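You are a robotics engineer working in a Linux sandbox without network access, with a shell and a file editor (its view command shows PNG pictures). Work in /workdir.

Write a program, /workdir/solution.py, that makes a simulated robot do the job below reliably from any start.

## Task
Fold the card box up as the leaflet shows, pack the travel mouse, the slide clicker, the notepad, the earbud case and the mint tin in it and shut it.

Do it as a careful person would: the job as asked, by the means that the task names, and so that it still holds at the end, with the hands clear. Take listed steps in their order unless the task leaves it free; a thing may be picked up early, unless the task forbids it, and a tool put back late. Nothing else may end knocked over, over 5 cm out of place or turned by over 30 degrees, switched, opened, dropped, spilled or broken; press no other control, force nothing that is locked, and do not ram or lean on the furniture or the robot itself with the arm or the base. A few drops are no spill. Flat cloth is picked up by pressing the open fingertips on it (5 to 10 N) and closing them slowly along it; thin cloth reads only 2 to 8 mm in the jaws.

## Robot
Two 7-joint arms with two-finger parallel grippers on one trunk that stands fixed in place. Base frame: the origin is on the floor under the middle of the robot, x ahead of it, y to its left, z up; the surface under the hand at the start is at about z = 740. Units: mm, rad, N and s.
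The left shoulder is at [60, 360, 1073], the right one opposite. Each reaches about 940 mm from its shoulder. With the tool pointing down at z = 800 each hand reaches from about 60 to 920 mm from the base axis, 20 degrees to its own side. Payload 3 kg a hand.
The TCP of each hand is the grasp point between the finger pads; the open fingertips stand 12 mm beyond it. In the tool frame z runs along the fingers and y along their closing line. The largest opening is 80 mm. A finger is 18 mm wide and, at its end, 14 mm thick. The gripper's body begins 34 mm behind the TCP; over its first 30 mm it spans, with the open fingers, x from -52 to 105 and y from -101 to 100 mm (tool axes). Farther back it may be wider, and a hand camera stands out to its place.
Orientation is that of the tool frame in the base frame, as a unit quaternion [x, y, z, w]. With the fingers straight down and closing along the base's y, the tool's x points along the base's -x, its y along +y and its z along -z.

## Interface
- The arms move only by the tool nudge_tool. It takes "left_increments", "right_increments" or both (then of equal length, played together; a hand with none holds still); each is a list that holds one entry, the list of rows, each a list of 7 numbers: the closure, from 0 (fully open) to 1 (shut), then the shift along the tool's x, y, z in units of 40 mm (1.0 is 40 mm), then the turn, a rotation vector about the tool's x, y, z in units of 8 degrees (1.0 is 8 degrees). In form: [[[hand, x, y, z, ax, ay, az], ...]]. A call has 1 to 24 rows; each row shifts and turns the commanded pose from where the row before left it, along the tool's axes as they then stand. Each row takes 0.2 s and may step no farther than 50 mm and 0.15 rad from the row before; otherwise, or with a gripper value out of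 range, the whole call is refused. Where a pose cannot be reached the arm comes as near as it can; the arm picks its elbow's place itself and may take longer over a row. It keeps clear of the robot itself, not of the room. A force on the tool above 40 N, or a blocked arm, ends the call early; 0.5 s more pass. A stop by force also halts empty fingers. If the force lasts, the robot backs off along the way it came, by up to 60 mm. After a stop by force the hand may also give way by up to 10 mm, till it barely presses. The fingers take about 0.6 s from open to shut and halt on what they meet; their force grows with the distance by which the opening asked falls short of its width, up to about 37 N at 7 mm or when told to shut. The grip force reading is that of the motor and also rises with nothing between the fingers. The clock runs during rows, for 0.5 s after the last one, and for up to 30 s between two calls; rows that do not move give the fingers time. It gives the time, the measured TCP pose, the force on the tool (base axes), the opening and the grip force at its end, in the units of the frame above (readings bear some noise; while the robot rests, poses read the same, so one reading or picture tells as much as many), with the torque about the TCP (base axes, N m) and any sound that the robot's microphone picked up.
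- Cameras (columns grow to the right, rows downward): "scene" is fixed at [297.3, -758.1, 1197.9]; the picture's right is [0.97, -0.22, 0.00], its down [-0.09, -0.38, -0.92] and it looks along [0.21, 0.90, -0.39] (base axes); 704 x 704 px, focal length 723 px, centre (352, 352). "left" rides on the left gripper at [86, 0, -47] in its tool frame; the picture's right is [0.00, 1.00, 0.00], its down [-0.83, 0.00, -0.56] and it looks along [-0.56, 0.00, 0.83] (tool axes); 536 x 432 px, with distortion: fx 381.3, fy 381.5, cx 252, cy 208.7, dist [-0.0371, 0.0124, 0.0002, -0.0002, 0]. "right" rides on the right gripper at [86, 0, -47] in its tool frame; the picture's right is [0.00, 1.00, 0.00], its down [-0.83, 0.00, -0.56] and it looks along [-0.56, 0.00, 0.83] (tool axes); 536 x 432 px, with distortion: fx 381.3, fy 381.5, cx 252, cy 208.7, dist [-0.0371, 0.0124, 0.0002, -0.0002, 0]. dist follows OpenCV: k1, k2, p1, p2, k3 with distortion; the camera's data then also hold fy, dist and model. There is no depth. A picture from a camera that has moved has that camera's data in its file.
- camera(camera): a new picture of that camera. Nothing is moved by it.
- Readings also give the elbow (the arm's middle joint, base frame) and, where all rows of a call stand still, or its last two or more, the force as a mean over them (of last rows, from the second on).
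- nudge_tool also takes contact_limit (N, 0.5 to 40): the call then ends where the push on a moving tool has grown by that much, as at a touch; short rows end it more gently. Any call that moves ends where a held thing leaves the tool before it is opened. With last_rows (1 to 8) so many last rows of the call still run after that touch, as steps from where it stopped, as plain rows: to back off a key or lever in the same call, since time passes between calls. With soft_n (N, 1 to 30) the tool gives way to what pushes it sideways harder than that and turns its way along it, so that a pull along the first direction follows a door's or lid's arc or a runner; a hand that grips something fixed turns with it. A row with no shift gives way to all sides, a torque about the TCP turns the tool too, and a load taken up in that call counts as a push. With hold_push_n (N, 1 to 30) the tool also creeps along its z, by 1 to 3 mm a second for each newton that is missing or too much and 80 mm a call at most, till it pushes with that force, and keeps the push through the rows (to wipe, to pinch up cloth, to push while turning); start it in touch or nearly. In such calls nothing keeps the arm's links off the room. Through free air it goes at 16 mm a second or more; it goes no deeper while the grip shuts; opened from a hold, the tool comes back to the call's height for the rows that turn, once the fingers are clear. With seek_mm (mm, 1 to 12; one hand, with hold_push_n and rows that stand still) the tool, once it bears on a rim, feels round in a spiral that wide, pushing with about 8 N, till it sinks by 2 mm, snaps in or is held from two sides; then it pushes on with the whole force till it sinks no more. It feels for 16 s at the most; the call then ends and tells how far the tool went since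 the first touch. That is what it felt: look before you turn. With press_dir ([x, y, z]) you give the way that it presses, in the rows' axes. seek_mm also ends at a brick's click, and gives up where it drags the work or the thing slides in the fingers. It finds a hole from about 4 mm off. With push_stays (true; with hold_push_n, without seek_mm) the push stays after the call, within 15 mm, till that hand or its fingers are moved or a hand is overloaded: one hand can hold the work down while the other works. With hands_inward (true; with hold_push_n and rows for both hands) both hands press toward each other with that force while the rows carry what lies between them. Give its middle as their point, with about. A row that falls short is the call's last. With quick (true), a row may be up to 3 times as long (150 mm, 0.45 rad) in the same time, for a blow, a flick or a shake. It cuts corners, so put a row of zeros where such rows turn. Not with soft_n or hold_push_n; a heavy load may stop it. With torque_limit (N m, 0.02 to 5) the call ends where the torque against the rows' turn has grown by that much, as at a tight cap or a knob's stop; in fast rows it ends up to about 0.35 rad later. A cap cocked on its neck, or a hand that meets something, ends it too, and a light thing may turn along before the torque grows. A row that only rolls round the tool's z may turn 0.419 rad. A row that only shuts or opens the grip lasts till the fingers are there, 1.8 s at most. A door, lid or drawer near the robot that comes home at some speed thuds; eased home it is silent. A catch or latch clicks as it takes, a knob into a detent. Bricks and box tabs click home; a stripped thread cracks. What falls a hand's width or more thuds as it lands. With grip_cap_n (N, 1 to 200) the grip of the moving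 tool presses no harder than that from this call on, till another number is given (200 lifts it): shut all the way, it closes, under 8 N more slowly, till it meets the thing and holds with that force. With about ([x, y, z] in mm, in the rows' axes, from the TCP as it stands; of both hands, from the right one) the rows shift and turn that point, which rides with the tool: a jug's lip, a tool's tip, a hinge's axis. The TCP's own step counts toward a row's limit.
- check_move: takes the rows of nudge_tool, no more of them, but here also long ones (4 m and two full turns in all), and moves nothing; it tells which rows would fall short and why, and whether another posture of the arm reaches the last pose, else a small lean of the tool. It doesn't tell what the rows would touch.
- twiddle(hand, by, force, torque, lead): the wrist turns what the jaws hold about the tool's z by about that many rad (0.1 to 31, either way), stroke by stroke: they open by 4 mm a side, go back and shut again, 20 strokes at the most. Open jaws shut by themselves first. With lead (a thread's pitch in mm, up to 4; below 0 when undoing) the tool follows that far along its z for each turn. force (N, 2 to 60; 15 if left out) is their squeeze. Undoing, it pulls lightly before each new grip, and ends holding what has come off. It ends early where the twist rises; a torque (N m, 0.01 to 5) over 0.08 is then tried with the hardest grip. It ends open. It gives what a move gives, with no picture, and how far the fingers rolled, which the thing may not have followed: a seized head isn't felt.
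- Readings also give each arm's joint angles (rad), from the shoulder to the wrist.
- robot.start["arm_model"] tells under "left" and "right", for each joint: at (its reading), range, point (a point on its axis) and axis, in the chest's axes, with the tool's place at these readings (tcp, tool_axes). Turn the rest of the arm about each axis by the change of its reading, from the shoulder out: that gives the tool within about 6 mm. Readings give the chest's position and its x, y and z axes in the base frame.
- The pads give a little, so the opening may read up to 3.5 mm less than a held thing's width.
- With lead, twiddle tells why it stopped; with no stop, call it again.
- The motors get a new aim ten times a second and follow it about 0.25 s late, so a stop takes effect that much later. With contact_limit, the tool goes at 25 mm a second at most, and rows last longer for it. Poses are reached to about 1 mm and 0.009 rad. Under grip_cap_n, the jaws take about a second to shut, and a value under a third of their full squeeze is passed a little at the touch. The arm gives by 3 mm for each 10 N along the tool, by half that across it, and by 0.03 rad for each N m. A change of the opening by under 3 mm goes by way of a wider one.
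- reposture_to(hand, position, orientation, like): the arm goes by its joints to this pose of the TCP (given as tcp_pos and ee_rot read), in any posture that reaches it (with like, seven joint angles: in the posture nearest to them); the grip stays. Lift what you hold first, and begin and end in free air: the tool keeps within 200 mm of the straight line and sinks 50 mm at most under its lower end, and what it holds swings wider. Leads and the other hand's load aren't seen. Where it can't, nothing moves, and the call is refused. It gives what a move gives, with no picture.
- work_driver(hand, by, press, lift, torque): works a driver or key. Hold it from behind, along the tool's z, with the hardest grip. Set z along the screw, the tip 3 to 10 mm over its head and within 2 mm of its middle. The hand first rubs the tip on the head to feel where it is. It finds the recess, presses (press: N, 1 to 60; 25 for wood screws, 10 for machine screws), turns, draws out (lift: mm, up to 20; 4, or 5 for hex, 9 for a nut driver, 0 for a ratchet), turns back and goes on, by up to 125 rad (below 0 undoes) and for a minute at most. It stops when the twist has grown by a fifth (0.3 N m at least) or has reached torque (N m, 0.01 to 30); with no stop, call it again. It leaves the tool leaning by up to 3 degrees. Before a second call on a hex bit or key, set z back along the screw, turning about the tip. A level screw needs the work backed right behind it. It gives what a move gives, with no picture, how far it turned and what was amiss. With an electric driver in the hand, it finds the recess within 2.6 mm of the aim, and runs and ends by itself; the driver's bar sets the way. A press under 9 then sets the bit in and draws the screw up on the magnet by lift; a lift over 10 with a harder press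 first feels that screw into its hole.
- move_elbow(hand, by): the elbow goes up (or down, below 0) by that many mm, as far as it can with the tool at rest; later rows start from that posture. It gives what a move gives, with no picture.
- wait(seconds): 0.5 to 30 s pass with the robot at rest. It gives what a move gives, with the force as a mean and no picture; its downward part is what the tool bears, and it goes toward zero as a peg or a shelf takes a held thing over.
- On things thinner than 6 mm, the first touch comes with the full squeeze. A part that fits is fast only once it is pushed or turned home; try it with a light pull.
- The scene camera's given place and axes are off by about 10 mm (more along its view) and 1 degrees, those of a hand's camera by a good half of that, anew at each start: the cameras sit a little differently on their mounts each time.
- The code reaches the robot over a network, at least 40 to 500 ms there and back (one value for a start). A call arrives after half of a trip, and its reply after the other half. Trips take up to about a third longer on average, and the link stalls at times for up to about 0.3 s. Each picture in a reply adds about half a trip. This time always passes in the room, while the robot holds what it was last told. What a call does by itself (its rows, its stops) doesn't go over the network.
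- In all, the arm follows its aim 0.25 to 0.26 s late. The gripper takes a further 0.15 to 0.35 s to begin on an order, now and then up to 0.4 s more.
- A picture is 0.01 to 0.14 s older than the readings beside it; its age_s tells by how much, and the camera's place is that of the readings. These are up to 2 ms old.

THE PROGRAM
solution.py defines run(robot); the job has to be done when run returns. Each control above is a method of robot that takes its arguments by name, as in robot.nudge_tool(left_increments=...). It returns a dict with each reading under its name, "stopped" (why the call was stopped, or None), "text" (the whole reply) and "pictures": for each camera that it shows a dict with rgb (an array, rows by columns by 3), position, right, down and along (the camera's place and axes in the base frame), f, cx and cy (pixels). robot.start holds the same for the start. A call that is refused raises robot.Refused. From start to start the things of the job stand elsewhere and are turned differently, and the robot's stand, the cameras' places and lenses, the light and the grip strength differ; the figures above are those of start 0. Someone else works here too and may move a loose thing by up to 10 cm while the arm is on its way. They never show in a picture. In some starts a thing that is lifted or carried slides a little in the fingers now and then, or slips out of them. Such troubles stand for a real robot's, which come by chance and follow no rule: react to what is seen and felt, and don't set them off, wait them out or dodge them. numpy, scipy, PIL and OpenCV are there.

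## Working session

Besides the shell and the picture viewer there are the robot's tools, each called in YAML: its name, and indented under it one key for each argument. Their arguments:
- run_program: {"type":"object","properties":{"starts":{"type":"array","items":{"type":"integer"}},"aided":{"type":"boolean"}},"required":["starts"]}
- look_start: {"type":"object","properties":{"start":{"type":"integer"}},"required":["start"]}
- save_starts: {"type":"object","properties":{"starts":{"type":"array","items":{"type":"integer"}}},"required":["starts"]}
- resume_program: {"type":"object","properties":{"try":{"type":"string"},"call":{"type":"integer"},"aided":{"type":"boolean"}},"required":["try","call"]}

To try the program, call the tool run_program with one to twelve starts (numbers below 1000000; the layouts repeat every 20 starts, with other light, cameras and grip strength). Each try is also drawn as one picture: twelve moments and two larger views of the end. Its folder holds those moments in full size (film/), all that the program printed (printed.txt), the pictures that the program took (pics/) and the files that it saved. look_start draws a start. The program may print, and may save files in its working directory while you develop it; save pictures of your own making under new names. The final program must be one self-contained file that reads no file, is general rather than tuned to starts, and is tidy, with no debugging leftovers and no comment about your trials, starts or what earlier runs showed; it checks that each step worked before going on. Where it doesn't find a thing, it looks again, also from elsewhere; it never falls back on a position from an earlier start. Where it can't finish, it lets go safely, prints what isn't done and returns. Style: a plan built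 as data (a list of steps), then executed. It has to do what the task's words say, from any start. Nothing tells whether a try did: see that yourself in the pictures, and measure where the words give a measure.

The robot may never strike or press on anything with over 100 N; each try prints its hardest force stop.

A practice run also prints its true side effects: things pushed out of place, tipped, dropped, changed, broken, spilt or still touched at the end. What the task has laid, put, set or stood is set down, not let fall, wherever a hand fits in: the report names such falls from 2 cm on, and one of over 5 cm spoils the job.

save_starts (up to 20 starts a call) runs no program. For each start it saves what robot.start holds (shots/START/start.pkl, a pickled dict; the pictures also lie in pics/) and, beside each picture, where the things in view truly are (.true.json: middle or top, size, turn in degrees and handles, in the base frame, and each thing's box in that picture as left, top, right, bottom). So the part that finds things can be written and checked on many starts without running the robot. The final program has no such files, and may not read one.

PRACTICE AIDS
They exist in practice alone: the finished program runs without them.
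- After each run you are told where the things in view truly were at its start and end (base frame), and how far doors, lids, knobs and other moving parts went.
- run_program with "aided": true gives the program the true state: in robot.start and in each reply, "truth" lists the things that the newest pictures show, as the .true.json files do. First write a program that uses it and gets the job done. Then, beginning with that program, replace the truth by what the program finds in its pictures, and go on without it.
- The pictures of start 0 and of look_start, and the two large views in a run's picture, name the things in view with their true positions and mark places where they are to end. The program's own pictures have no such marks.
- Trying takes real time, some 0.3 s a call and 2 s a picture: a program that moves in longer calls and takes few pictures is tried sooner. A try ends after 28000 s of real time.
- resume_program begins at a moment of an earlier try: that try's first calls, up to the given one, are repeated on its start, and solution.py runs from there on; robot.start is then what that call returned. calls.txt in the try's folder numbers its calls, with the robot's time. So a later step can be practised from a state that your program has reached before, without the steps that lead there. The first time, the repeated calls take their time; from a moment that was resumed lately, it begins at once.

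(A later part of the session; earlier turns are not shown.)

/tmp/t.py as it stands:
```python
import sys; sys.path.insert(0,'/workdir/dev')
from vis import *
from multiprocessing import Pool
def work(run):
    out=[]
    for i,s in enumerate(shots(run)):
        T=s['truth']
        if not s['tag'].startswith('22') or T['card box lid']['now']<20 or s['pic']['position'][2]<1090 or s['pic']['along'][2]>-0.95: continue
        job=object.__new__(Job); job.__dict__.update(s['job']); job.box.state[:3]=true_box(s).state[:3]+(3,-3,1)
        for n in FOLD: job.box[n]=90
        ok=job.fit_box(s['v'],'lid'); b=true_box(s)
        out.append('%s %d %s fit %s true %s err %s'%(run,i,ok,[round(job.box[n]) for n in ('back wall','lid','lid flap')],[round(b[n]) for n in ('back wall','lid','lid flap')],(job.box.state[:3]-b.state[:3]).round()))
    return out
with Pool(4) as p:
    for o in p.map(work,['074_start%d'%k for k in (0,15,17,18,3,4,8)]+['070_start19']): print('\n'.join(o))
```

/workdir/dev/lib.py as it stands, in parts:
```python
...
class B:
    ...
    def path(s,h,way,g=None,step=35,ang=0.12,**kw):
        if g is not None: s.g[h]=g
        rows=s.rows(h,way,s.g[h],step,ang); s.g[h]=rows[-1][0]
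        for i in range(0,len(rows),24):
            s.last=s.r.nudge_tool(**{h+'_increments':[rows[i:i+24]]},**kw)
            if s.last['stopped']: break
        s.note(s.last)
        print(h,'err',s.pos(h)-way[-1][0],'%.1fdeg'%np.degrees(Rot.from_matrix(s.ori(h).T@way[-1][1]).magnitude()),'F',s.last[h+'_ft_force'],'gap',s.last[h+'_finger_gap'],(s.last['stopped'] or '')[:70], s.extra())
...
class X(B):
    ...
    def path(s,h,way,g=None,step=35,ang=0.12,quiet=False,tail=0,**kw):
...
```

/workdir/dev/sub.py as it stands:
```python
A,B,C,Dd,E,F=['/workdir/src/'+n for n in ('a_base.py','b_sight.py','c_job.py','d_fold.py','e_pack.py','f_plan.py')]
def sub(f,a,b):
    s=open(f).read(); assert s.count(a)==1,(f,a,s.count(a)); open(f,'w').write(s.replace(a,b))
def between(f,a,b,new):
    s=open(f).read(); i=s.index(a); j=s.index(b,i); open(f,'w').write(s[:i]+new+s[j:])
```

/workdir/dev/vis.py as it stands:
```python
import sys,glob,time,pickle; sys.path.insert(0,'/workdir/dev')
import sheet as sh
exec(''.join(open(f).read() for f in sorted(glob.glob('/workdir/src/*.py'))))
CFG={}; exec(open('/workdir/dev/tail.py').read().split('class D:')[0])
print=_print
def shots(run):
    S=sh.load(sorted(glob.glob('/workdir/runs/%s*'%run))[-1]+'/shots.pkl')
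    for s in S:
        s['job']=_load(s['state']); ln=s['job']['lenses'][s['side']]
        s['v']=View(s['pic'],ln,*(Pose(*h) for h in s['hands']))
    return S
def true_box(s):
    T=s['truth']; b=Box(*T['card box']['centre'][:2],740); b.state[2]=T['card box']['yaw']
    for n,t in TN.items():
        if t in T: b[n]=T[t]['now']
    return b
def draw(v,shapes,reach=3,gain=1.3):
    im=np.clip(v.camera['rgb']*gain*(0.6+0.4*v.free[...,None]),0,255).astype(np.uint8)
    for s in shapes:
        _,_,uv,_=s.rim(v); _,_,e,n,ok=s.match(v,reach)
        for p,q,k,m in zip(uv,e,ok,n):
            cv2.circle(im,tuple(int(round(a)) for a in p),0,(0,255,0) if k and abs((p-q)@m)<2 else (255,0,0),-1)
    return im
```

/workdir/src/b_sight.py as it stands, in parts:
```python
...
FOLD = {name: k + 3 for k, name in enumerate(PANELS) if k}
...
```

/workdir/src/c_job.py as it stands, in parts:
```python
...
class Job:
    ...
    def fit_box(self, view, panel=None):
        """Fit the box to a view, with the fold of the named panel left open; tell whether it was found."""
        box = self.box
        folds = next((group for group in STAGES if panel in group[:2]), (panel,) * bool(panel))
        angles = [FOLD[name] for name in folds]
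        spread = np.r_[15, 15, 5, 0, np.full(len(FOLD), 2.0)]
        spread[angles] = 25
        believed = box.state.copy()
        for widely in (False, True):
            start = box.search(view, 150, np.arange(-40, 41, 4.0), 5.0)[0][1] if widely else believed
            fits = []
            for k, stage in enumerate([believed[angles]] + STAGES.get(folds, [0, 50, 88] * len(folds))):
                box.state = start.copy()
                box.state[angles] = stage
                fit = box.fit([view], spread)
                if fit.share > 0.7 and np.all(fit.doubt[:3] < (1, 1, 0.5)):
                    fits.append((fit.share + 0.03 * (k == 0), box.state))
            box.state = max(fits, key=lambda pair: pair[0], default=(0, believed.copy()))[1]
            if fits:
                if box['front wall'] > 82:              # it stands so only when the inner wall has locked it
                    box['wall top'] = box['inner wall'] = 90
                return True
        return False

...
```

View /tmp/s.png

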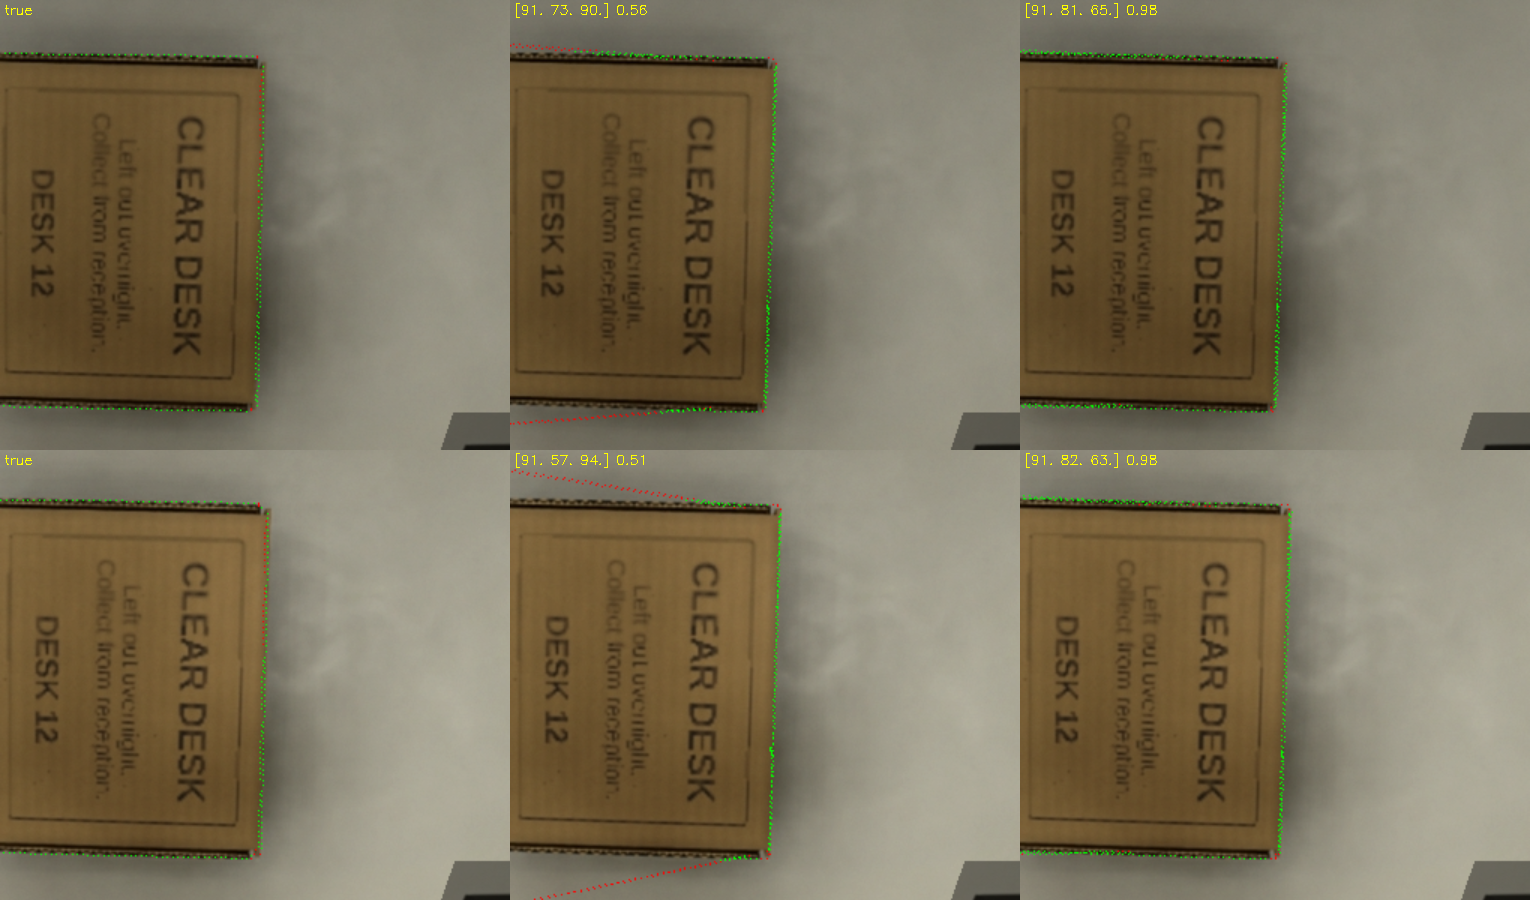

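```bash
cd /workdir; python3 - <<'EOF'
exec(open('/workdir/dev/sub.py').read())
sub(C,"""        spread[angles] = 25
        believed""","""        believed""")
sub(C,"""                box.state[angles] = stage
""","""                box.state[angles] = stage
                spread[angles] = 2 if panel == 'lid' and min(stage) == 90 else 25       # a shut lid has no outline of its own
""")
EOF
cat > /tmp/t2.py <<'EOF'
import sys; sys.path.insert(0,'/workdir/dev')
from vis import *
for run,idx in (('079_start15',(1,4,5,6,7)),('075_start15',(1,2)),('070_start2',(48,)),('070_start12',(49,))):
    S=shots(run)
    for i in idx:
        s=S[i]; job=object.__new__(Job); job.__dict__.update(s['job']); job.box.state[:3]=true_box(s).state[:3]+(3,-3,1)
        for n in FOLD: job.box[n]=90
        ok=job.fit_box(s['v'],'lid'); b=true_box(s)
        print('%s %d %s fit %s true %s err %s'%(run,i,ok,[round(job.box[n]) for n in ('back wall','lid','lid flap')],[round(b[n]) for n in ('back wall','lid','lid flap')],(job.box.state[:3]-b.state[:3]).round()))
EOF
python3 /tmp/t2.py; python3 /tmp/t.py | awk '{print $3,$6}' | sort | uniq -c; python3 dev/build.py trace=22 below=100
```

```text
079_start15 1 True fit [52, 51, 42] true [52, 52, 39] err [-0.  1. -1.]
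079_start15 4 True fit [91, 90, 90] true [89, 91, 89] err [ 0.  2. -1.]
079_start15 5 True fit [88, 89, 90] true [89, 91, 89] err [ 1.  3. -1.]
079_start15 6 True fit [91, 90, 90] true [88, 92, 86] err [-0.  3. -1.]
079_start15 7 True fit [88, 90, 90] true [88, 92, 86] err [ 1.  3. -1.]
075_start15 1 True fit [89, 89, 90] true [90, 93, 88] err [ 0.  3. -1.]
075_start15 2 True fit [88, 89, 90] true [88, 94, 84] err [-0.  3. -0.]
070_start2 48 True fit [84, 83, 90] true [86, 80, 92] err [ 1. -3. -0.]
070_start12 49 True fit [84, 82, 95] true [86, 80, 92] err [ 1. -1.  0.]
      2 False 90,
      1 True 50,
     10 True 51,
     14 True 52,
      6 True 53,
      1 True 55,
      1 True 56,
      1 True 57,
      1 True 58,
```

run_program:
  starts: [33,31,34,36,25,26,29,30,21,42,52,39]
  aided: true

```text
start 33: the program ran to its end; ended at 1535 s after 715 calls; force stops 0; side effects: none; picture: runs/080_start33/film.png
truly, at the start (base frame, mm): card box middle [496.0, 119.0, 741.0], turned 9.0 degrees; travel mouse middle [451.0, -145.0, 754.0], turned 162.0 degrees; card box inside top [496.0, 121.0, 743.0], turned 9.0 degrees; slide clicker middle [652.0, -142.0, 749.0], turned 141.0 degrees; notepad middle [425.0, -290.0, 750.0], turned -103.0 degrees; earbud case middle [611.0, -246.0, 751.0], turned 17.0 degrees; mint tin middle [754.0, -143.0, 749.0], turned 5.0 degrees; box leaflet middle [820.0, 150.0, 873.0], turned -92.0 degrees; black bag roll middle [550.0, -375.0, 822.0], turned -90.0 degrees; card box right side middle [616.0, 138.0, 741.0], turned to 0.0 degrees (shut 90.0, open 0.0); blue bag roll middle [455.0, -375.0, 822.0], turned -90.0 degrees; green bag roll middle [645.0, -375.0, 822.0], turned -90.0 degrees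; card box right front ear middle [633.0, 32.0, 741.0], turned to -0.0 degrees (shut 90.0, open 0.0); card box right back ear middle [599.0, 243.0, 741.0], turned to 0.0 degrees (shut 90.0, open 0.0); card box front wall middle [513.0, 14.0, 741.0], turned to -0.0 degrees (shut 90.0, open 0.0); card box back wall middle [480.0, 224.0, 741.0], turned to -0.0 degrees (shut 90.0, open 0.0)
truly, at the end (base frame, mm): card box middle [469.0, 50.0, 741.0], turned -3.0 degrees; blue bag roll middle [455.0, -375.0, 822.0], turned -90.0 degrees; black bag roll middle [550.0, -375.0, 822.0], turned -90.0 degrees; green bag roll middle [645.0, -375.0, 822.0], turned -90.0 degrees; card box wall top middle [465.0, -29.0, 791.0], turned to 90.1 degrees (shut 90.0, open 0.0); card box front wall middle [465.0, -32.0, 766.0], turned to 89.5 degrees (shut 90.0, open 0.0); rod middle [550.0, -463.0, 760.0], turned -90.0 degrees; card box inner wall middle [466.0, -25.0, 766.0], turned to 90.4 degrees (shut 90.0, open 0.0); rod middle [550.0, -503.0, 760.0], turned -90.0 degrees; rod rest middle [550.0, -505.0, 751.0], turned 0.0 degrees; rod middle [550.0, -543.0, 760.0], turned -90.0 degrees; card box lid middle [470.0, 57.0, 787.0], turned to 94.8 degrees (shut 90.0, open 0.0); card box left side middle [373.0, 54.0, 766.0], turned to 89.7 degrees (shut 90.0, open 0.0); card box left lid wing middle [378.0, 59.0, 768.0], turned to 92.4 degrees (shut 90.0, open 0.0); card box right side middle [566.0, 45.0, 766.0], turned to 89.7 degrees (shut 90.0, open 0.0)
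truly, parts that move: card box right side turns from 90 (shut) to 0 (open) degrees: 0 at the start, 0 to 146.8 on the way, 89.7 at the end; card box right front ear turns from 90 (shut) to 0 (open) degrees: -0 at the start, -24.4 to 147.9 on the way, 89.6 at the end; card box right back ear turns from 90 (shut) to 0 (open) degrees: 0 at the start, -24.7 to 147.4 on the way, 89.4 at the end; card box front wall turns from 90 (shut) to 0 (open) degrees: -0 at the start, -0.2 to 91.9 on the way, 89.5 at the end; card box back wall turns from 90 (shut) to 0 (open) degrees: -0 at the start, -4 to 90.5 on the way, 87.6 at the end; card box wall top turns from 90 (shut) to 0 (open) degrees: -0 at the start, -0.3 to 90.1 on the way, 90.1 at the end; card box inner wall turns from 90 (shut) to 0 (open) degrees: 0 at the start, 0 to 123.2 on the way, 90.4 at the end; card box right lid wing turns from 90 (shut) to 0 (open) degrees: 0 at the start, 0 to 154.7 on the way, 90.4 at the end
UNDONE ['press the lid and the front home'] step 23 hitches [14, 17, 23, 23, 23, 23, 23]

start 31: the program ran to its end; ended at 1316 s after 618 calls; force stops 2, the hardest at 41 N; side effects: none; picture: runs/080_start31/film.png
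truly, at the start (base frame, mm): card box middle [546.0, 91.0, 741.0], turned -22.0 degrees; travel mouse middle [514.0, -208.0, 754.0], turned 92.0 degrees; card box inside top [546.0, 93.0, 743.0], turned -22.0 degrees; slide clicker middle [704.0, -172.0, 749.0], turned 70.0 degrees; notepad middle [488.0, -303.0, 750.0], turned 145.0 degrees; earbud case middle [655.0, -278.0, 751.0], turned -31.0 degrees; mint tin middle [767.0, -359.0, 749.0], turned 153.0 degrees; blue bag roll middle [505.0, -475.0, 822.0], turned -90.0 degrees; black bag roll middle [600.0, -475.0, 822.0], turned -90.0 degrees; green bag roll middle [695.0, -475.0, 822.0], turned -90.0 degrees; card box right back ear middle [698.0, 144.0, 741.0], turned to 0.0 degrees (shut 90.0, open 0.0); card box right lid wing middle [728.0, 244.0, 741.0], turned to 0.0 degrees (shut 90.0, open 0.0); card box back wall middle [586.0, 190.0, 741.0], turned to -0.0 degrees (shut 90.0, open 0.0); card box lid middle [624.0, 283.0, 741.0], turned to 0.0 degrees (shut 90.0, open 0.0); card box right side middle [658.0, 46.0, 741.0], turned to 0.0 degrees (shut 90.0, open 0.0); box leaflet middle [877.0, 36.0, 873.0], turned -90.0 degrees
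truly, at the end (base frame, mm): card box middle [510.0, 2.0, 741.0], turned -1.0 degrees; travel mouse middle [454.0, -10.0, 757.0], turned 179.0 degrees; blue bag roll middle [505.0, -475.0, 822.0], turned -90.0 degrees; card box wall top middle [509.0, -76.0, 791.0], turned to 88.5 degrees (shut 90.0, open 0.0); card box front wall middle [509.0, -79.0, 766.0], turned to 89.5 degrees (shut 90.0, open 0.0); card box lid flap middle [509.0, -68.0, 771.0], turned to 86.0 degrees (shut 90.0, open 0.0); card box inner wall middle [509.0, -73.0, 767.0], turned to 92.0 degrees (shut 90.0, open 0.0); black bag roll middle [600.0, -475.0, 822.0], turned -90.0 degrees; card box left lid wing middle [419.0, 8.0, 772.0], turned to 92.9 degrees (shut 90.0, open 0.0); card box left side middle [413.0, 4.0, 766.0], turned to 89.2 degrees (shut 90.0, open 0.0); card box lid middle [510.0, 10.0, 791.0], turned to 92.2 degrees (shut 90.0, open 0.0); green bag roll middle [695.0, -475.0, 822.0], turned -90.0 degrees; card box right side middle [607.0, 1.0, 766.0], turned to 89.2 degrees (shut 90.0, open 0.0); rod middle [600.0, -563.0, 760.0], turned -90.0 degrees
truly, parts that move: card box right back ear turns from 90 (shut) to 0 (open) degrees: 0 at the start, -19.5 to 146.8 on the way, 89.4 at the end; card box right lid wing turns from 90 (shut) to 0 (open) degrees: 0 at the start, 0 to 154.8 on the way, 90.3 at the end; card box back wall turns from 90 (shut) to 0 (open) degrees: -0 at the start, -0.9 to 90.5 on the way, 87.4 at the end; card box lid turns from 90 (shut) to 0 (open) degrees: 0 at the start, -3.6 to 92.3 on the way, 92.2 at the end; card box right side turns from 90 (shut) to 0 (open) degrees: 0 at the start, 0 to 144.9 on the way, 89.2 at the end; card box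 lid flap turns from 90 (shut) to 0 (open) degrees: 0 at the start, 0 to 103 on the way, 86 at the end; card box left back ear turns from 90 (shut) to 0 (open) degrees: 0 at the start, -7.1 to 148.4 on the way, 89.4 at the end; card box left lid wing turns from 90 (shut) to 0 (open) degrees: 0 at the start, 0 to 158.6 on the way, 92.9 at the end
UNDONE [] step 23 hitches [1, 1, 10, 14]

start 34: the program ran to its end; ended at 1276 s after 561 calls; force stops 0; side effects: none; picture: runs/080_start34/film.png
truly, at the start (base frame, mm): card box middle [583.0, 60.0, 741.0], turned 7.0 degrees; travel mouse middle [521.0, -212.0, 754.0], turned -141.0 degrees; card box inside top [583.0, 62.0, 743.0], turned 7.0 degrees; slide clicker middle [639.0, -374.0, 749.0], turned 56.0 degrees; notepad middle [619.0, -259.0, 750.0], turned 112.0 degrees; earbud case middle [711.0, -278.0, 751.0], turned -41.0 degrees; mint tin middle [721.0, -149.0, 749.0], turned -3.0 degrees; card box back wall middle [569.0, 166.0, 741.0], turned to -0.0 degrees (shut 90.0, open 0.0); card box right back ear middle [690.0, 180.0, 741.0], turned to 0.0 degrees (shut 90.0, open 0.0); card box lid middle [557.0, 266.0, 741.0], turned to 0.0 degrees (shut 90.0, open 0.0); card box right lid wing middle [666.0, 283.0, 741.0], turned to 0.0 degrees (shut 90.0, open 0.0); card box left back ear middle [450.0, 150.0, 741.0], turned to 0.0 degrees (shut 90.0, open 0.0); card box right side middle [703.0, 75.0, 741.0], turned to 0.0 degrees (shut 90.0, open 0.0); blue bag roll middle [555.0, -475.0, 822.0], turned -90.0 degrees; card box left lid wing middle [446.0, 255.0, 741.0], turned to 0.0 degrees (shut 90.0, open 0.0); card box left side middle [463.0, 45.0, 741.0], turned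 to 0.0 degrees (shut 90.0, open 0.0)
truly, at the end (base frame, mm): card box middle [559.0, 15.0, 741.0], turned -1.0 degrees; travel mouse middle [500.0, 2.0, 757.0], turned 180.0 degrees; blue bag roll middle [555.0, -475.0, 822.0], turned -90.0 degrees; card box wall top middle [558.0, -64.0, 791.0], turned to 89.2 degrees (shut 90.0, open 0.0); card box front wall middle [558.0, -67.0, 766.0], turned to 89.5 degrees (shut 90.0, open 0.0); card box inner wall middle [558.0, -61.0, 766.0], turned to 91.3 degrees (shut 90.0, open 0.0); card box lid flap middle [558.0, -56.0, 770.0], turned to 85.6 degrees (shut 90.0, open 0.0); black bag roll middle [650.0, -475.0, 822.0], turned -90.0 degrees; card box left side middle [462.0, 16.0, 766.0], turned to 89.2 degrees (shut 90.0, open 0.0); card box left lid wing middle [468.0, 20.0, 772.0], turned to 94.1 degrees (shut 90.0, open 0.0); card box lid middle [559.0, 22.0, 790.0], turned to 92.6 degrees (shut 90.0, open 0.0); green bag roll middle [745.0, -475.0, 822.0], turned -90.0 degrees
truly, parts that move: card box back wall turns from 90 (shut) to 0 (open) degrees: -0 at the start, -1.1 to 90.5 on the way, 87.4 at the end; card box right back ear turns from 90 (shut) to 0 (open) degrees: 0 at the start, -19.8 to 148.8 on the way, 89.4 at the end; card box lid turns from 90 (shut) to 0 (open) degrees: 0 at the start, -3.8 to 92.7 on the way, 92.6 at the end; card box right lid wing turns from 90 (shut) to 0 (open) degrees: 0 at the start, 0 to 152.5 on the way, 89.3 at the end; card box left back ear turns from 90 (shut) to 0 (open) degrees: 0 at the start, -0.2 to 149.1 on the way, 89.4 at the end; card box right side turns from 90 (shut) to 0 (open) degrees: 0 at the start, 0 to 144.9 on the way, 89.3 at the end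; card box left lid wing turns from 90 (shut) to 0 (open) degrees: 0 at the start, 0 to 158.7 on the way, 94.1 at the end; card box left side turns from 90 (shut) to 0 (open) degrees: 0 at the start, 0 to 134.3 on the way, 89.2 at the end
UNDONE [] step 23 hitches [14, 21]

start 36: the program ran to its end; ended at 1103 s after 486 calls; force stops 0; side effects: none; picture: runs/080_start36/film.png
truly, at the start (base frame, mm): card box middle [500.0, 35.0, 741.0], turned 14.0 degrees; travel mouse middle [384.0, -184.0, 754.0], turned 106.0 degrees; card box inside top [499.0, 37.0, 743.0], turned 14.0 degrees; slide clicker middle [512.0, -279.0, 749.0], turned -16.0 degrees; notepad middle [465.0, -393.0, 750.0], turned 174.0 degrees; earbud case middle [385.0, -335.0, 751.0], turned -10.0 degrees; mint tin middle [651.0, -252.0, 749.0], turned 85.0 degrees; blue bag roll middle [405.0, -475.0, 822.0], turned -90.0 degrees; box leaflet middle [785.0, 47.0, 873.0], turned -90.0 degrees; black bag roll middle [500.0, -475.0, 822.0], turned -90.0 degrees; card box right side middle [617.0, 65.0, 741.0], turned to 0.0 degrees (shut 90.0, open 0.0); card box right front ear middle [643.0, -39.0, 741.0], turned to -0.0 degrees (shut 90.0, open 0.0); card box right back ear middle [591.0, 167.0, 741.0], turned to 0.0 degrees (shut 90.0, open 0.0); card box front wall middle [526.0, -68.0, 741.0], turned to -0.0 degrees (shut 90.0, open 0.0); green bag roll middle [595.0, -475.0, 822.0], turned -90.0 degrees; card box wall top middle [533.0, -95.0, 741.0], turned to -0.0 degrees (shut 90.0, open 0.0)
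truly, at the end (base frame, mm): card box middle [412.0, -12.0, 741.0], turned 0.0 degrees; travel mouse middle [353.0, -26.0, 757.0], turned 179.0 degrees; card box inside top [412.0, -10.0, 743.0], turned 0.0 degrees; slide clicker middle [381.0, 45.0, 752.0], turned 89.0 degrees; notepad middle [396.0, -409.0, 750.0], turned 176.0 degrees; earbud case middle [385.0, -335.0, 751.0], turned -10.0 degrees; mint tin middle [651.0, -252.0, 749.0], turned 85.0 degrees; blue bag roll middle [405.0, -475.0, 822.0], turned -90.0 degrees; card box wall top middle [412.0, -91.0, 791.0], turned to 81.7 degrees (shut 90.0, open 0.0); black bag roll middle [500.0, -475.0, 822.0], turned -90.0 degrees; card box front wall middle [412.0, -94.0, 766.0], turned to 89.5 degrees (shut 90.0, open 0.0); card box inner wall middle [412.0, -87.0, 767.0], turned to 97.3 degrees (shut 90.0, open 0.0); card box lid flap middle [413.0, 229.0, 887.0], turned to 48.5 degrees (shut 90.0, open 0.0); card box left front ear middle [345.0, -90.0, 767.0], turned to 89.6 degrees (shut 90.0, open 0.0); green bag roll middle [595.0, -475.0, 822.0], turned -90.0 degrees; card box left side middle [316.0, -12.0, 766.0], turned to 89.0 degrees (shut 90.0, open 0.0)
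truly, parts that move: card box right side turns from 90 (shut) to 0 (open) degrees: 0 at the start, 0 to 146.7 on the way, 89 at the end; card box right front ear turns from 90 (shut) to 0 (open) degrees: -0 at the start, -23.9 to 148.7 on the way, 89.6 at the end; card box right back ear turns from 90 (shut) to 0 (open) degrees: 0 at the start, -24.3 to 148.7 on the way, 85.4 at the end; card box front wall turns from 90 (shut) to 0 (open) degrees: -0 at the start, -2 to 91.2 on the way, 89.5 at the end; card box wall top turns from 90 (shut) to 0 (open) degrees: -0 at the start, -0.2 to 86.7 on the way, 81.7 at the end; card box back wall turns from 90 (shut) to 0 (open) degrees: -0 at the start, -1 to 42.1 on the way, 38.5 at the end; card box inner wall turns from 90 (shut) to 0 (open) degrees: 0 at the start, 0 to 123.1 on the way, 97.3 at the end; card box left side turns from 90 (shut) to 0 (open) degrees: 0 at the start, 0 to 144.9 on the way, 89 at the end
UNDONE ['pack the notepad'] step 19 hitches [18, 19, 19, 19, 19, 19]

start 25: the program ran to its end; ended at 1202 s after 589 calls; force stops 1, the hardest at 40 N; side effects: none; picture: runs/080_start25/film.png
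truly, at the start (base frame, mm): card box middle [403.0, 245.0, 741.0], turned 1.0 degrees; travel mouse middle [349.0, -58.0, 754.0], turned -131.0 degrees; card box inside top [403.0, 246.0, 743.0], turned 1.0 degrees; slide clicker middle [423.0, -198.0, 749.0], turned -30.0 degrees; notepad middle [573.0, -109.0, 750.0], turned 119.0 degrees; earbud case middle [481.0, -22.0, 751.0], turned -95.0 degrees; mint tin middle [587.0, -232.0, 749.0], turned -98.0 degrees; green bag roll middle [545.0, -325.0, 822.0], turned -90.0 degrees; box leaflet middle [723.0, 274.0, 873.0], turned -94.0 degrees; black bag roll middle [450.0, -325.0, 822.0], turned -90.0 degrees; card box right back ear middle [522.0, 352.0, 741.0], turned to 0.0 degrees (shut 90.0, open 0.0); card box right side middle [524.0, 247.0, 741.0], turned to 0.0 degrees (shut 90.0, open 0.0); card box right lid wing middle [511.0, 457.0, 741.0], turned to 0.0 degrees (shut 90.0, open 0.0); card box right front ear middle [526.0, 139.0, 741.0], turned to -0.0 degrees (shut 90.0, open 0.0); blue bag roll middle [355.0, -325.0, 822.0], turned -90.0 degrees; card box back wall middle [401.0, 351.0, 741.0], turned to -0.0 degrees (shut 90.0, open 0.0)
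truly, at the end (base frame, mm): card box middle [398.0, 146.0, 741.0], turned -1.0 degrees; blue bag roll middle [355.0, -325.0, 822.0], turned -90.0 degrees; black bag roll middle [450.0, -325.0, 822.0], turned -90.0 degrees; green bag roll middle [545.0, -325.0, 822.0], turned -90.0 degrees; rod middle [450.0, -414.0, 760.0], turned -90.0 degrees; rod middle [450.0, -454.0, 760.0], turned -90.0 degrees; rod rest middle [450.0, -455.0, 751.0], turned 0.0 degrees; rod middle [450.0, -494.0, 760.0], turned -90.0 degrees; card box back wall middle [400.0, 229.0, 766.0], turned to 87.4 degrees (shut 90.0, open 0.0); card box wall top middle [397.0, 68.0, 791.0], turned to 89.6 degrees (shut 90.0, open 0.0); card box front wall middle [397.0, 64.0, 766.0], turned to 89.5 degrees (shut 90.0, open 0.0); card box inner wall middle [397.0, 71.0, 766.0], turned to 91.0 degrees (shut 90.0, open 0.0); box leaflet middle [723.0, 274.0, 873.0], turned -94.0 degrees; card box lid middle [399.0, 153.0, 790.0], turned to 92.7 degrees (shut 90.0, open 0.0)
truly, parts that move: card box right back ear turns from 90 (shut) to 0 (open) degrees: 0 at the start, -22.5 to 149.5 on the way, 89.4 at the end; card box right side turns from 90 (shut) to 0 (open) degrees: 0 at the start, 0 to 146 on the way, 89.3 at the end; card box right lid wing turns from 90 (shut) to 0 (open) degrees: 0 at the start, 0 to 159.3 on the way, 93.4 at the end; card box right front ear turns from 90 (shut) to 0 (open) degrees: -0 at the start, -22.2 to 148.8 on the way, 89.6 at the end; card box back wall turns from 90 (shut) to 0 (open) degrees: -0 at the start, -1.4 to 90.5 on the way, 87.4 at the end; card box front wall turns from 90 (shut) to 0 (open) degrees: -0 at the start, -1 to 90.7 on the way, 89.5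 at the end; card box left side turns from 90 (shut) to 0 (open) degrees: 0 at the start, 0 to 148.2 on the way, 89 at the end; card box left back ear turns from 90 (shut) to 0 (open) degrees: 0 at the start, -10.7 to 148.5 on the way, 89.4 at the end
UNDONE [] step 23 hitches [1, 9]

start 26: the program ran to its end; ended at 1199 s after 599 calls; force stops 1, the hardest at 40 N; side effects: none; picture: runs/080_start26/film.png
truly, at the start (base frame, mm): card box middle [469.0, 188.0, 741.0], turned -5.0 degrees; travel mouse middle [541.0, -193.0, 754.0], turned 93.0 degrees; card box inside top [470.0, 190.0, 743.0], turned -5.0 degrees; slide clicker middle [371.0, -218.0, 749.0], turned 165.0 degrees; notepad middle [664.0, -99.0, 750.0], turned -86.0 degrees; earbud case middle [319.0, -42.0, 751.0], turned 59.0 degrees; mint tin middle [422.0, -87.0, 749.0], turned 124.0 degrees; green bag roll middle [545.0, -325.0, 822.0], turned -90.0 degrees; black bag roll middle [450.0, -325.0, 822.0], turned -90.0 degrees; box leaflet middle [714.0, 194.0, 873.0], turned -93.0 degrees; card box right side middle [590.0, 178.0, 741.0], turned to 0.0 degrees (shut 90.0, open 0.0); card box right back ear middle [599.0, 283.0, 741.0], turned to 0.0 degrees (shut 90.0, open 0.0); card box back wall middle [478.0, 294.0, 741.0], turned to -0.0 degrees (shut 90.0, open 0.0); card box right front ear middle [581.0, 71.0, 741.0], turned to -0.0 degrees (shut 90.0, open 0.0); card box front wall middle [461.0, 82.0, 741.0], turned to -0.0 degrees (shut 90.0, open 0.0); blue bag roll middle [355.0, -325.0, 822.0], turned -90.0 degrees
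truly, at the end (base frame, mm): card box middle [397.0, 134.0, 741.0], turned 0.0 degrees; travel mouse middle [340.0, 117.0, 757.0], turned 180.0 degrees; card box inside top [397.0, 136.0, 743.0], turned 0.0 degrees; slide clicker middle [395.0, -181.0, 749.0], turned 165.0 degrees; notepad middle [664.0, -99.0, 750.0], turned -86.0 degrees; earbud case middle [319.0, -42.0, 751.0], turned 59.0 degrees; mint tin middle [448.0, -173.0, 749.0], turned 103.0 degrees; card box lid flap middle [395.0, 364.0, 899.0], turned to 48.4 degrees (shut 90.0, open 0.0); blue bag roll middle [355.0, -325.0, 822.0], turned -90.0 degrees; black bag roll middle [450.0, -325.0, 822.0], turned -90.0 degrees; green bag roll middle [545.0, -325.0, 822.0], turned -90.0 degrees; card box lid middle [396.0, 308.0, 827.0], turned to 0.2 degrees (shut 90.0, open 0.0); card box right lid wing middle [488.0, 298.0, 843.0], turned to 90.1 degrees (shut 90.0, open 0.0); rod middle [450.0, -414.0, 760.0], turned -90.0 degrees; card box left lid wing middle [305.0, 297.0, 843.0], turned to 94.0 degrees (shut 90.0, open 0.0); rod middle [450.0, -454.0, 760.0], turned -90.0 degrees
truly, parts that move: card box right side turns from 90 (shut) to 0 (open) degrees: 0 at the start, 0 to 146.2 on the way, 89.1 at the end; card box right back ear turns from 90 (shut) to 0 (open) degrees: 0 at the start, -23.1 to 149 on the way, 85.4 at the end; card box back wall turns from 90 (shut) to 0 (open) degrees: -0 at the start, -1.5 to 42.6 on the way, 42.6 at the end; card box right front ear turns from 90 (shut) to 0 (open) degrees: -0 at the start, -22.8 to 149.9 on the way, 89.6 at the end; card box front wall turns from 90 (shut) to 0 (open) degrees: -0 at the start, -0.8 to 90.8 on the way, 89.4 at the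 end; card box wall top turns from 90 (shut) to 0 (open) degrees: -0 at the start, -0.2 to 86.8 on the way, 83.1 at the end; card box left back ear turns from 90 (shut) to 0 (open) degrees: 0 at the start, -7.6 to 148.2 on the way, 85.4 at the end; card box lid turns from 90 (shut) to 0 (open) degrees: 0 at the start, -3.8 to 12 on the way, 0.2 at the end
UNDONE ['pack the slide clicker'] step 18 hitches [1, 14, 14, 17, 18, 18, 18, 18, 18]

start 29: the program ran to its end; ended at 1482 s after 694 calls; force stops 7, the hardest at 42 N; side effects: none; picture: runs/080_start29/film.png
truly, at the start (base frame, mm): card box middle [511.0, 232.0, 741.0], turned 30.0 degrees; travel mouse middle [440.0, -66.0, 754.0], turned 73.0 degrees; card box inside top [510.0, 234.0, 743.0], turned 30.0 degrees; slide clicker middle [630.0, -68.0, 749.0], turned 24.0 degrees; notepad middle [509.0, -196.0, 750.0], turned -55.0 degrees; earbud case middle [711.0, -244.0, 751.0], turned -139.0 degrees; mint tin middle [602.0, -227.0, 749.0], turned -158.0 degrees; black bag roll middle [550.0, -325.0, 822.0], turned -90.0 degrees; blue bag roll middle [455.0, -325.0, 822.0], turned -90.0 degrees; card box right side middle [616.0, 293.0, 741.0], turned to 0.0 degrees (shut 90.0, open 0.0); green bag roll middle [645.0, -325.0, 822.0], turned -90.0 degrees; card box right back ear middle [563.0, 384.0, 741.0], turned to 0.0 degrees (shut 90.0, open 0.0); card box right front ear middle [669.0, 199.0, 741.0], turned to -0.0 degrees (shut 90.0, open 0.0); card box back wall middle [458.0, 325.0, 741.0], turned to -0.0 degrees (shut 90.0, open 0.0); card box front wall middle [564.0, 140.0, 741.0], turned to -0.0 degrees (shut 90.0, open 0.0); card box wall top middle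 [578.0, 116.0, 741.0], turned to -0.0 degrees (shut 90.0, open 0.0)
truly, at the end (base frame, mm): card box middle [464.0, 131.0, 741.0], turned -1.0 degrees; blue bag roll middle [455.0, -325.0, 822.0], turned -90.0 degrees; black bag roll middle [550.0, -325.0, 822.0], turned -90.0 degrees; green bag roll middle [645.0, -325.0, 822.0], turned -90.0 degrees; rod middle [550.0, -414.0, 760.0], turned -90.0 degrees; rod middle [550.0, -454.0, 760.0], turned -90.0 degrees; rod rest middle [550.0, -455.0, 751.0], turned 0.0 degrees; rod middle [550.0, -494.0, 760.0], turned -90.0 degrees; card box back wall middle [465.0, 213.0, 766.0], turned to 87.5 degrees (shut 90.0, open 0.0); card box wall top middle [464.0, 52.0, 791.0], turned to 89.6 degrees (shut 90.0, open 0.0); card box front wall middle [464.0, 49.0, 766.0], turned to 89.5 degrees (shut 90.0, open 0.0); card box inner wall middle [464.0, 55.0, 766.0], turned to 90.9 degrees (shut 90.0, open 0.0); card box lid middle [464.0, 138.0, 788.0], turned to 94.6 degrees (shut 90.0, open 0.0)
truly, parts that move: card box right side turns from 90 (shut) to 0 (open) degrees: 0 at the start, 0 to 145.8 on the way, 89.6 at the end; card box right back ear turns from 90 (shut) to 0 (open) degrees: 0 at the start, -21.9 to 147.9 on the way, 89.4 at the end; card box right front ear turns from 90 (shut) to 0 (open) degrees: -0 at the start, -21.6 to 148.4 on the way, 89.6 at the end; card box back wall turns from 90 (shut) to 0 (open) degrees: -0 at the start, -1.9 to 90.5 on the way, 87.5 at the end; card box front wall turns from 90 (shut) to 0 (open) degrees: -0 at the start, -0.5 to 90.9 on the way, 89.5 at the end; card box wall top turns from 90 (shut) to 0 (open) degrees: -0 at the start, -0.2 to 89.6 on the way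, 89.6 at the end; card box inner wall turns from 90 (shut) to 0 (open) degrees: 0 at the start, 0 to 123.6 on the way, 90.9 at the end; card box left side turns from 90 (shut) to 0 (open) degrees: 0 at the start, 0 to 142.8 on the way, 89 at the end
UNDONE [] step 23 hitches [10, 19, 23, 23, 23]

start 30: the program ran to its end; ended at 1221 s after 547 calls; force stops 0; side effects: none; picture: runs/080_start30/film.png
truly, at the start (base frame, mm): card box middle [549.0, 168.0, 741.0], turned 8.0 degrees; travel mouse middle [509.0, -123.0, 754.0], turned 71.0 degrees; card box inside top [548.0, 170.0, 743.0], turned 8.0 degrees; slide clicker middle [582.0, -250.0, 749.0], turned 136.0 degrees; notepad middle [680.0, -200.0, 750.0], turned -14.0 degrees; earbud case middle [647.0, -71.0, 751.0], turned 41.0 degrees; mint tin middle [770.0, -204.0, 749.0], turned 34.0 degrees; black bag roll middle [600.0, -375.0, 822.0], turned -90.0 degrees; blue bag roll middle [505.0, -375.0, 822.0], turned -90.0 degrees; green bag roll middle [695.0, -375.0, 822.0], turned -90.0 degrees; rod middle [600.0, -463.0, 760.0], turned -90.0 degrees; card box right side middle [668.0, 185.0, 741.0], turned to 0.0 degrees (shut 90.0, open 0.0); card box right front ear middle [684.0, 79.0, 741.0], turned to -0.0 degrees (shut 90.0, open 0.0); rod middle [600.0, -503.0, 760.0], turned -90.0 degrees; card box front wall middle [564.0, 63.0, 741.0], turned to -0.0 degrees (shut 90.0, open 0.0); box leaflet middle [876.0, 134.0, 873.0], turned -86.0 degrees
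truly, at the end (base frame, mm): card box middle [512.0, 103.0, 741.0], turned 0.0 degrees; blue bag roll middle [505.0, -375.0, 822.0], turned -90.0 degrees; black bag roll middle [600.0, -375.0, 822.0], turned -90.0 degrees; green bag roll middle [695.0, -375.0, 822.0], turned -90.0 degrees; rod middle [600.0, -463.0, 760.0], turned -90.0 degrees; card box wall top middle [511.0, 24.0, 791.0], turned to 89.0 degrees (shut 90.0, open 0.0); card box front wall middle [511.0, 21.0, 766.0], turned to 89.5 degrees (shut 90.0, open 0.0); rod middle [600.0, -503.0, 760.0], turned -90.0 degrees; card box inner wall middle [511.0, 28.0, 767.0], turned to 91.5 degrees (shut 90.0, open 0.0); card box lid flap middle [511.0, 32.0, 772.0], turned to 86.1 degrees (shut 90.0, open 0.0); rod rest middle [600.0, -505.0, 751.0], turned 0.0 degrees; card box left back ear middle [443.0, 182.0, 766.0], turned to 89.4 degrees (shut 90.0, open 0.0); card box back wall middle [512.0, 186.0, 766.0], turned to 87.4 degrees (shut 90.0, open 0.0); rod middle [600.0, -543.0, 760.0], turned -90.0 degrees
truly, parts that move: card box right side turns from 90 (shut) to 0 (open) degrees: 0 at the start, 0 to 145.6 on the way, 89.2 at the end; card box right front ear turns from 90 (shut) to 0 (open) degrees: -0 at the start, -21.3 to 149.6 on the way, 89.6 at the end; card box front wall turns from 90 (shut) to 0 (open) degrees: -0 at the start, -0.2 to 95.4 on the way, 89.5 at the end; card box right back ear turns from 90 (shut) to 0 (open) degrees: 0 at the start, -21.6 to 148.2 on the way, 89.4 at the end; card box wall top turns from 90 (shut) to 0 (open) degrees: -0 at the start, -0.2 to 89 on the way, 89 at the end; card box inner wall turns from 90 (shut) to 0 (open) degrees: 0 at the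 start, 0 to 124 on the way, 91.5 at the end; card box back wall turns from 90 (shut) to 0 (open) degrees: -0 at the start, -3.2 to 90.5 on the way, 87.4 at the end; card box left side turns from 90 (shut) to 0 (open) degrees: 0 at the start, 0 to 135 on the way, 89 at the end
UNDONE [] step 23 hitches []

start 21: the program ran to its end; ended at 1384 s after 645 calls; force stops 0; side effects: none; picture: runs/080_start21/film.png
truly, at the start (base frame, mm): card box middle [503.0, 70.0, 741.0], turned -2.0 degrees; travel mouse middle [437.0, -222.0, 754.0], turned 96.0 degrees; card box inside top [503.0, 72.0, 743.0], turned -2.0 degrees; slide clicker middle [481.0, -319.0, 749.0], turned -73.0 degrees; notepad middle [589.0, -280.0, 750.0], turned -7.0 degrees; earbud case middle [548.0, -168.0, 751.0], turned 71.0 degrees; mint tin middle [671.0, -350.0, 749.0], turned -72.0 degrees; black bag roll middle [500.0, -475.0, 822.0], turned -90.0 degrees; blue bag roll middle [405.0, -475.0, 822.0], turned -90.0 degrees; green bag roll middle [595.0, -475.0, 822.0], turned -90.0 degrees; card box left side middle [382.0, 75.0, 741.0], turned to 0.0 degrees (shut 90.0, open 0.0); card box back wall middle [507.0, 177.0, 741.0], turned to -0.0 degrees (shut 90.0, open 0.0); card box front wall middle [499.0, -36.0, 741.0], turned to -0.0 degrees (shut 90.0, open 0.0); card box wall top middle [498.0, -64.0, 741.0], turned to -0.0 degrees (shut 90.0, open 0.0); card box left back ear middle [386.0, 181.0, 741.0], turned to 0.0 degrees (shut 90.0, open 0.0); card box right side middle [624.0, 66.0, 741.0], turned to 0.0 degrees (shut 90.0, open 0.0)
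truly, at the end (base frame, mm): card box middle [418.0, 11.0, 741.0], turned -1.0 degrees; blue bag roll middle [405.0, -475.0, 822.0], turned -90.0 degrees; black bag roll middle [500.0, -475.0, 822.0], turned -90.0 degrees; card box wall top middle [416.0, -67.0, 791.0], turned to 89.8 degrees (shut 90.0, open 0.0); card box front wall middle [416.0, -70.0, 766.0], turned to 89.5 degrees (shut 90.0, open 0.0); card box inner wall middle [417.0, -64.0, 766.0], turned to 90.7 degrees (shut 90.0, open 0.0); green bag roll middle [595.0, -475.0, 822.0], turned -90.0 degrees; card box lid middle [419.0, 18.0, 787.0], turned to 94.8 degrees (shut 90.0, open 0.0); card box left side middle [322.0, 14.0, 766.0], turned to 89.7 degrees (shut 90.0, open 0.0); card box left lid wing middle [327.0, 18.0, 768.0], turned to 91.1 degrees (shut 90.0, open 0.0); card box right side middle [515.0, 9.0, 766.0], turned to 89.7 degrees (shut 90.0, open 0.0); rod middle [500.0, -564.0, 760.0], turned -90.0 degrees; rod middle [500.0, -604.0, 760.0], turned -90.0 degrees; rod rest middle [500.0, -605.0, 751.0], turned 0.0 degrees; card box back wall middle [420.0, 94.0, 766.0], turned to 87.6 degrees (shut 90.0, open 0.0)
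truly, parts that move: card box left side turns from 90 (shut) to 0 (open) degrees: 0 at the start, 0 to 144 on the way, 89.7 at the end; card box back wall turns from 90 (shut) to 0 (open) degrees: -0 at the start, -1.8 to 90.5 on the way, 87.6 at the end; card box front wall turns from 90 (shut) to 0 (open) degrees: -0 at the start, -3.5 to 90.8 on the way, 89.5 at the end; card box wall top turns from 90 (shut) to 0 (open) degrees: -0 at the start, -0.2 to 89.8 on the way, 89.8 at the end; card box left back ear turns from 90 (shut) to 0 (open) degrees: 0 at the start, -4.2 to 149.8 on the way, 89.4 at the end; card box right side turns from 90 (shut) to 0 (open) degrees: 0 at the start, 0 to 146.6 on the way, 89.7 at the end; card box left front ear turns from 90 (shut) to 0 (open) degrees: -0 at the start, -17.2 to 148.9 on the way, 89.6 at the end; card box inner wall turns from 90 (shut) to 0 (open) degrees: -0 at the start, -0 to 122.9 on the way, 90.7 at the end
UNDONE ['press the lid and the front home'] step 23 hitches [23, 23, 23, 23, 23]

start 42: the program ran to its end; ended at 1376 s after 651 calls; force stops 2, the hardest at 40 N; side effects: none; picture: runs/080_start42/film.png
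truly, at the start (base frame, mm): card box middle [589.0, 266.0, 741.0], turned -25.0 degrees; travel mouse middle [456.0, -19.0, 754.0], turned 1.0 degrees; card box inside top [590.0, 268.0, 743.0], turned -25.0 degrees; slide clicker middle [491.0, -183.0, 749.0], turned 109.0 degrees; notepad middle [629.0, -151.0, 750.0], turned -101.0 degrees; earbud case middle [726.0, -125.0, 751.0], turned -173.0 degrees; mint tin middle [665.0, -5.0, 749.0], turned 152.0 degrees; blue bag roll middle [505.0, -275.0, 822.0], turned -90.0 degrees; black bag roll middle [600.0, -275.0, 822.0], turned -90.0 degrees; green bag roll middle [695.0, -275.0, 822.0], turned -90.0 degrees; card box left front ear middle [434.0, 220.0, 741.0], turned to -0.0 degrees (shut 90.0, open 0.0); card box front wall middle [544.0, 170.0, 741.0], turned to -0.0 degrees (shut 90.0, open 0.0); card box wall top middle [532.0, 145.0, 741.0], turned to -0.0 degrees (shut 90.0, open 0.0); card box left side middle [479.0, 317.0, 741.0], turned to 0.0 degrees (shut 90.0, open 0.0); card box inner wall middle [521.0, 120.0, 741.0], turned to -0.0 degrees (shut 90.0, open 0.0); rod middle [600.0, -363.0, 760.0], turned -90.0 degrees
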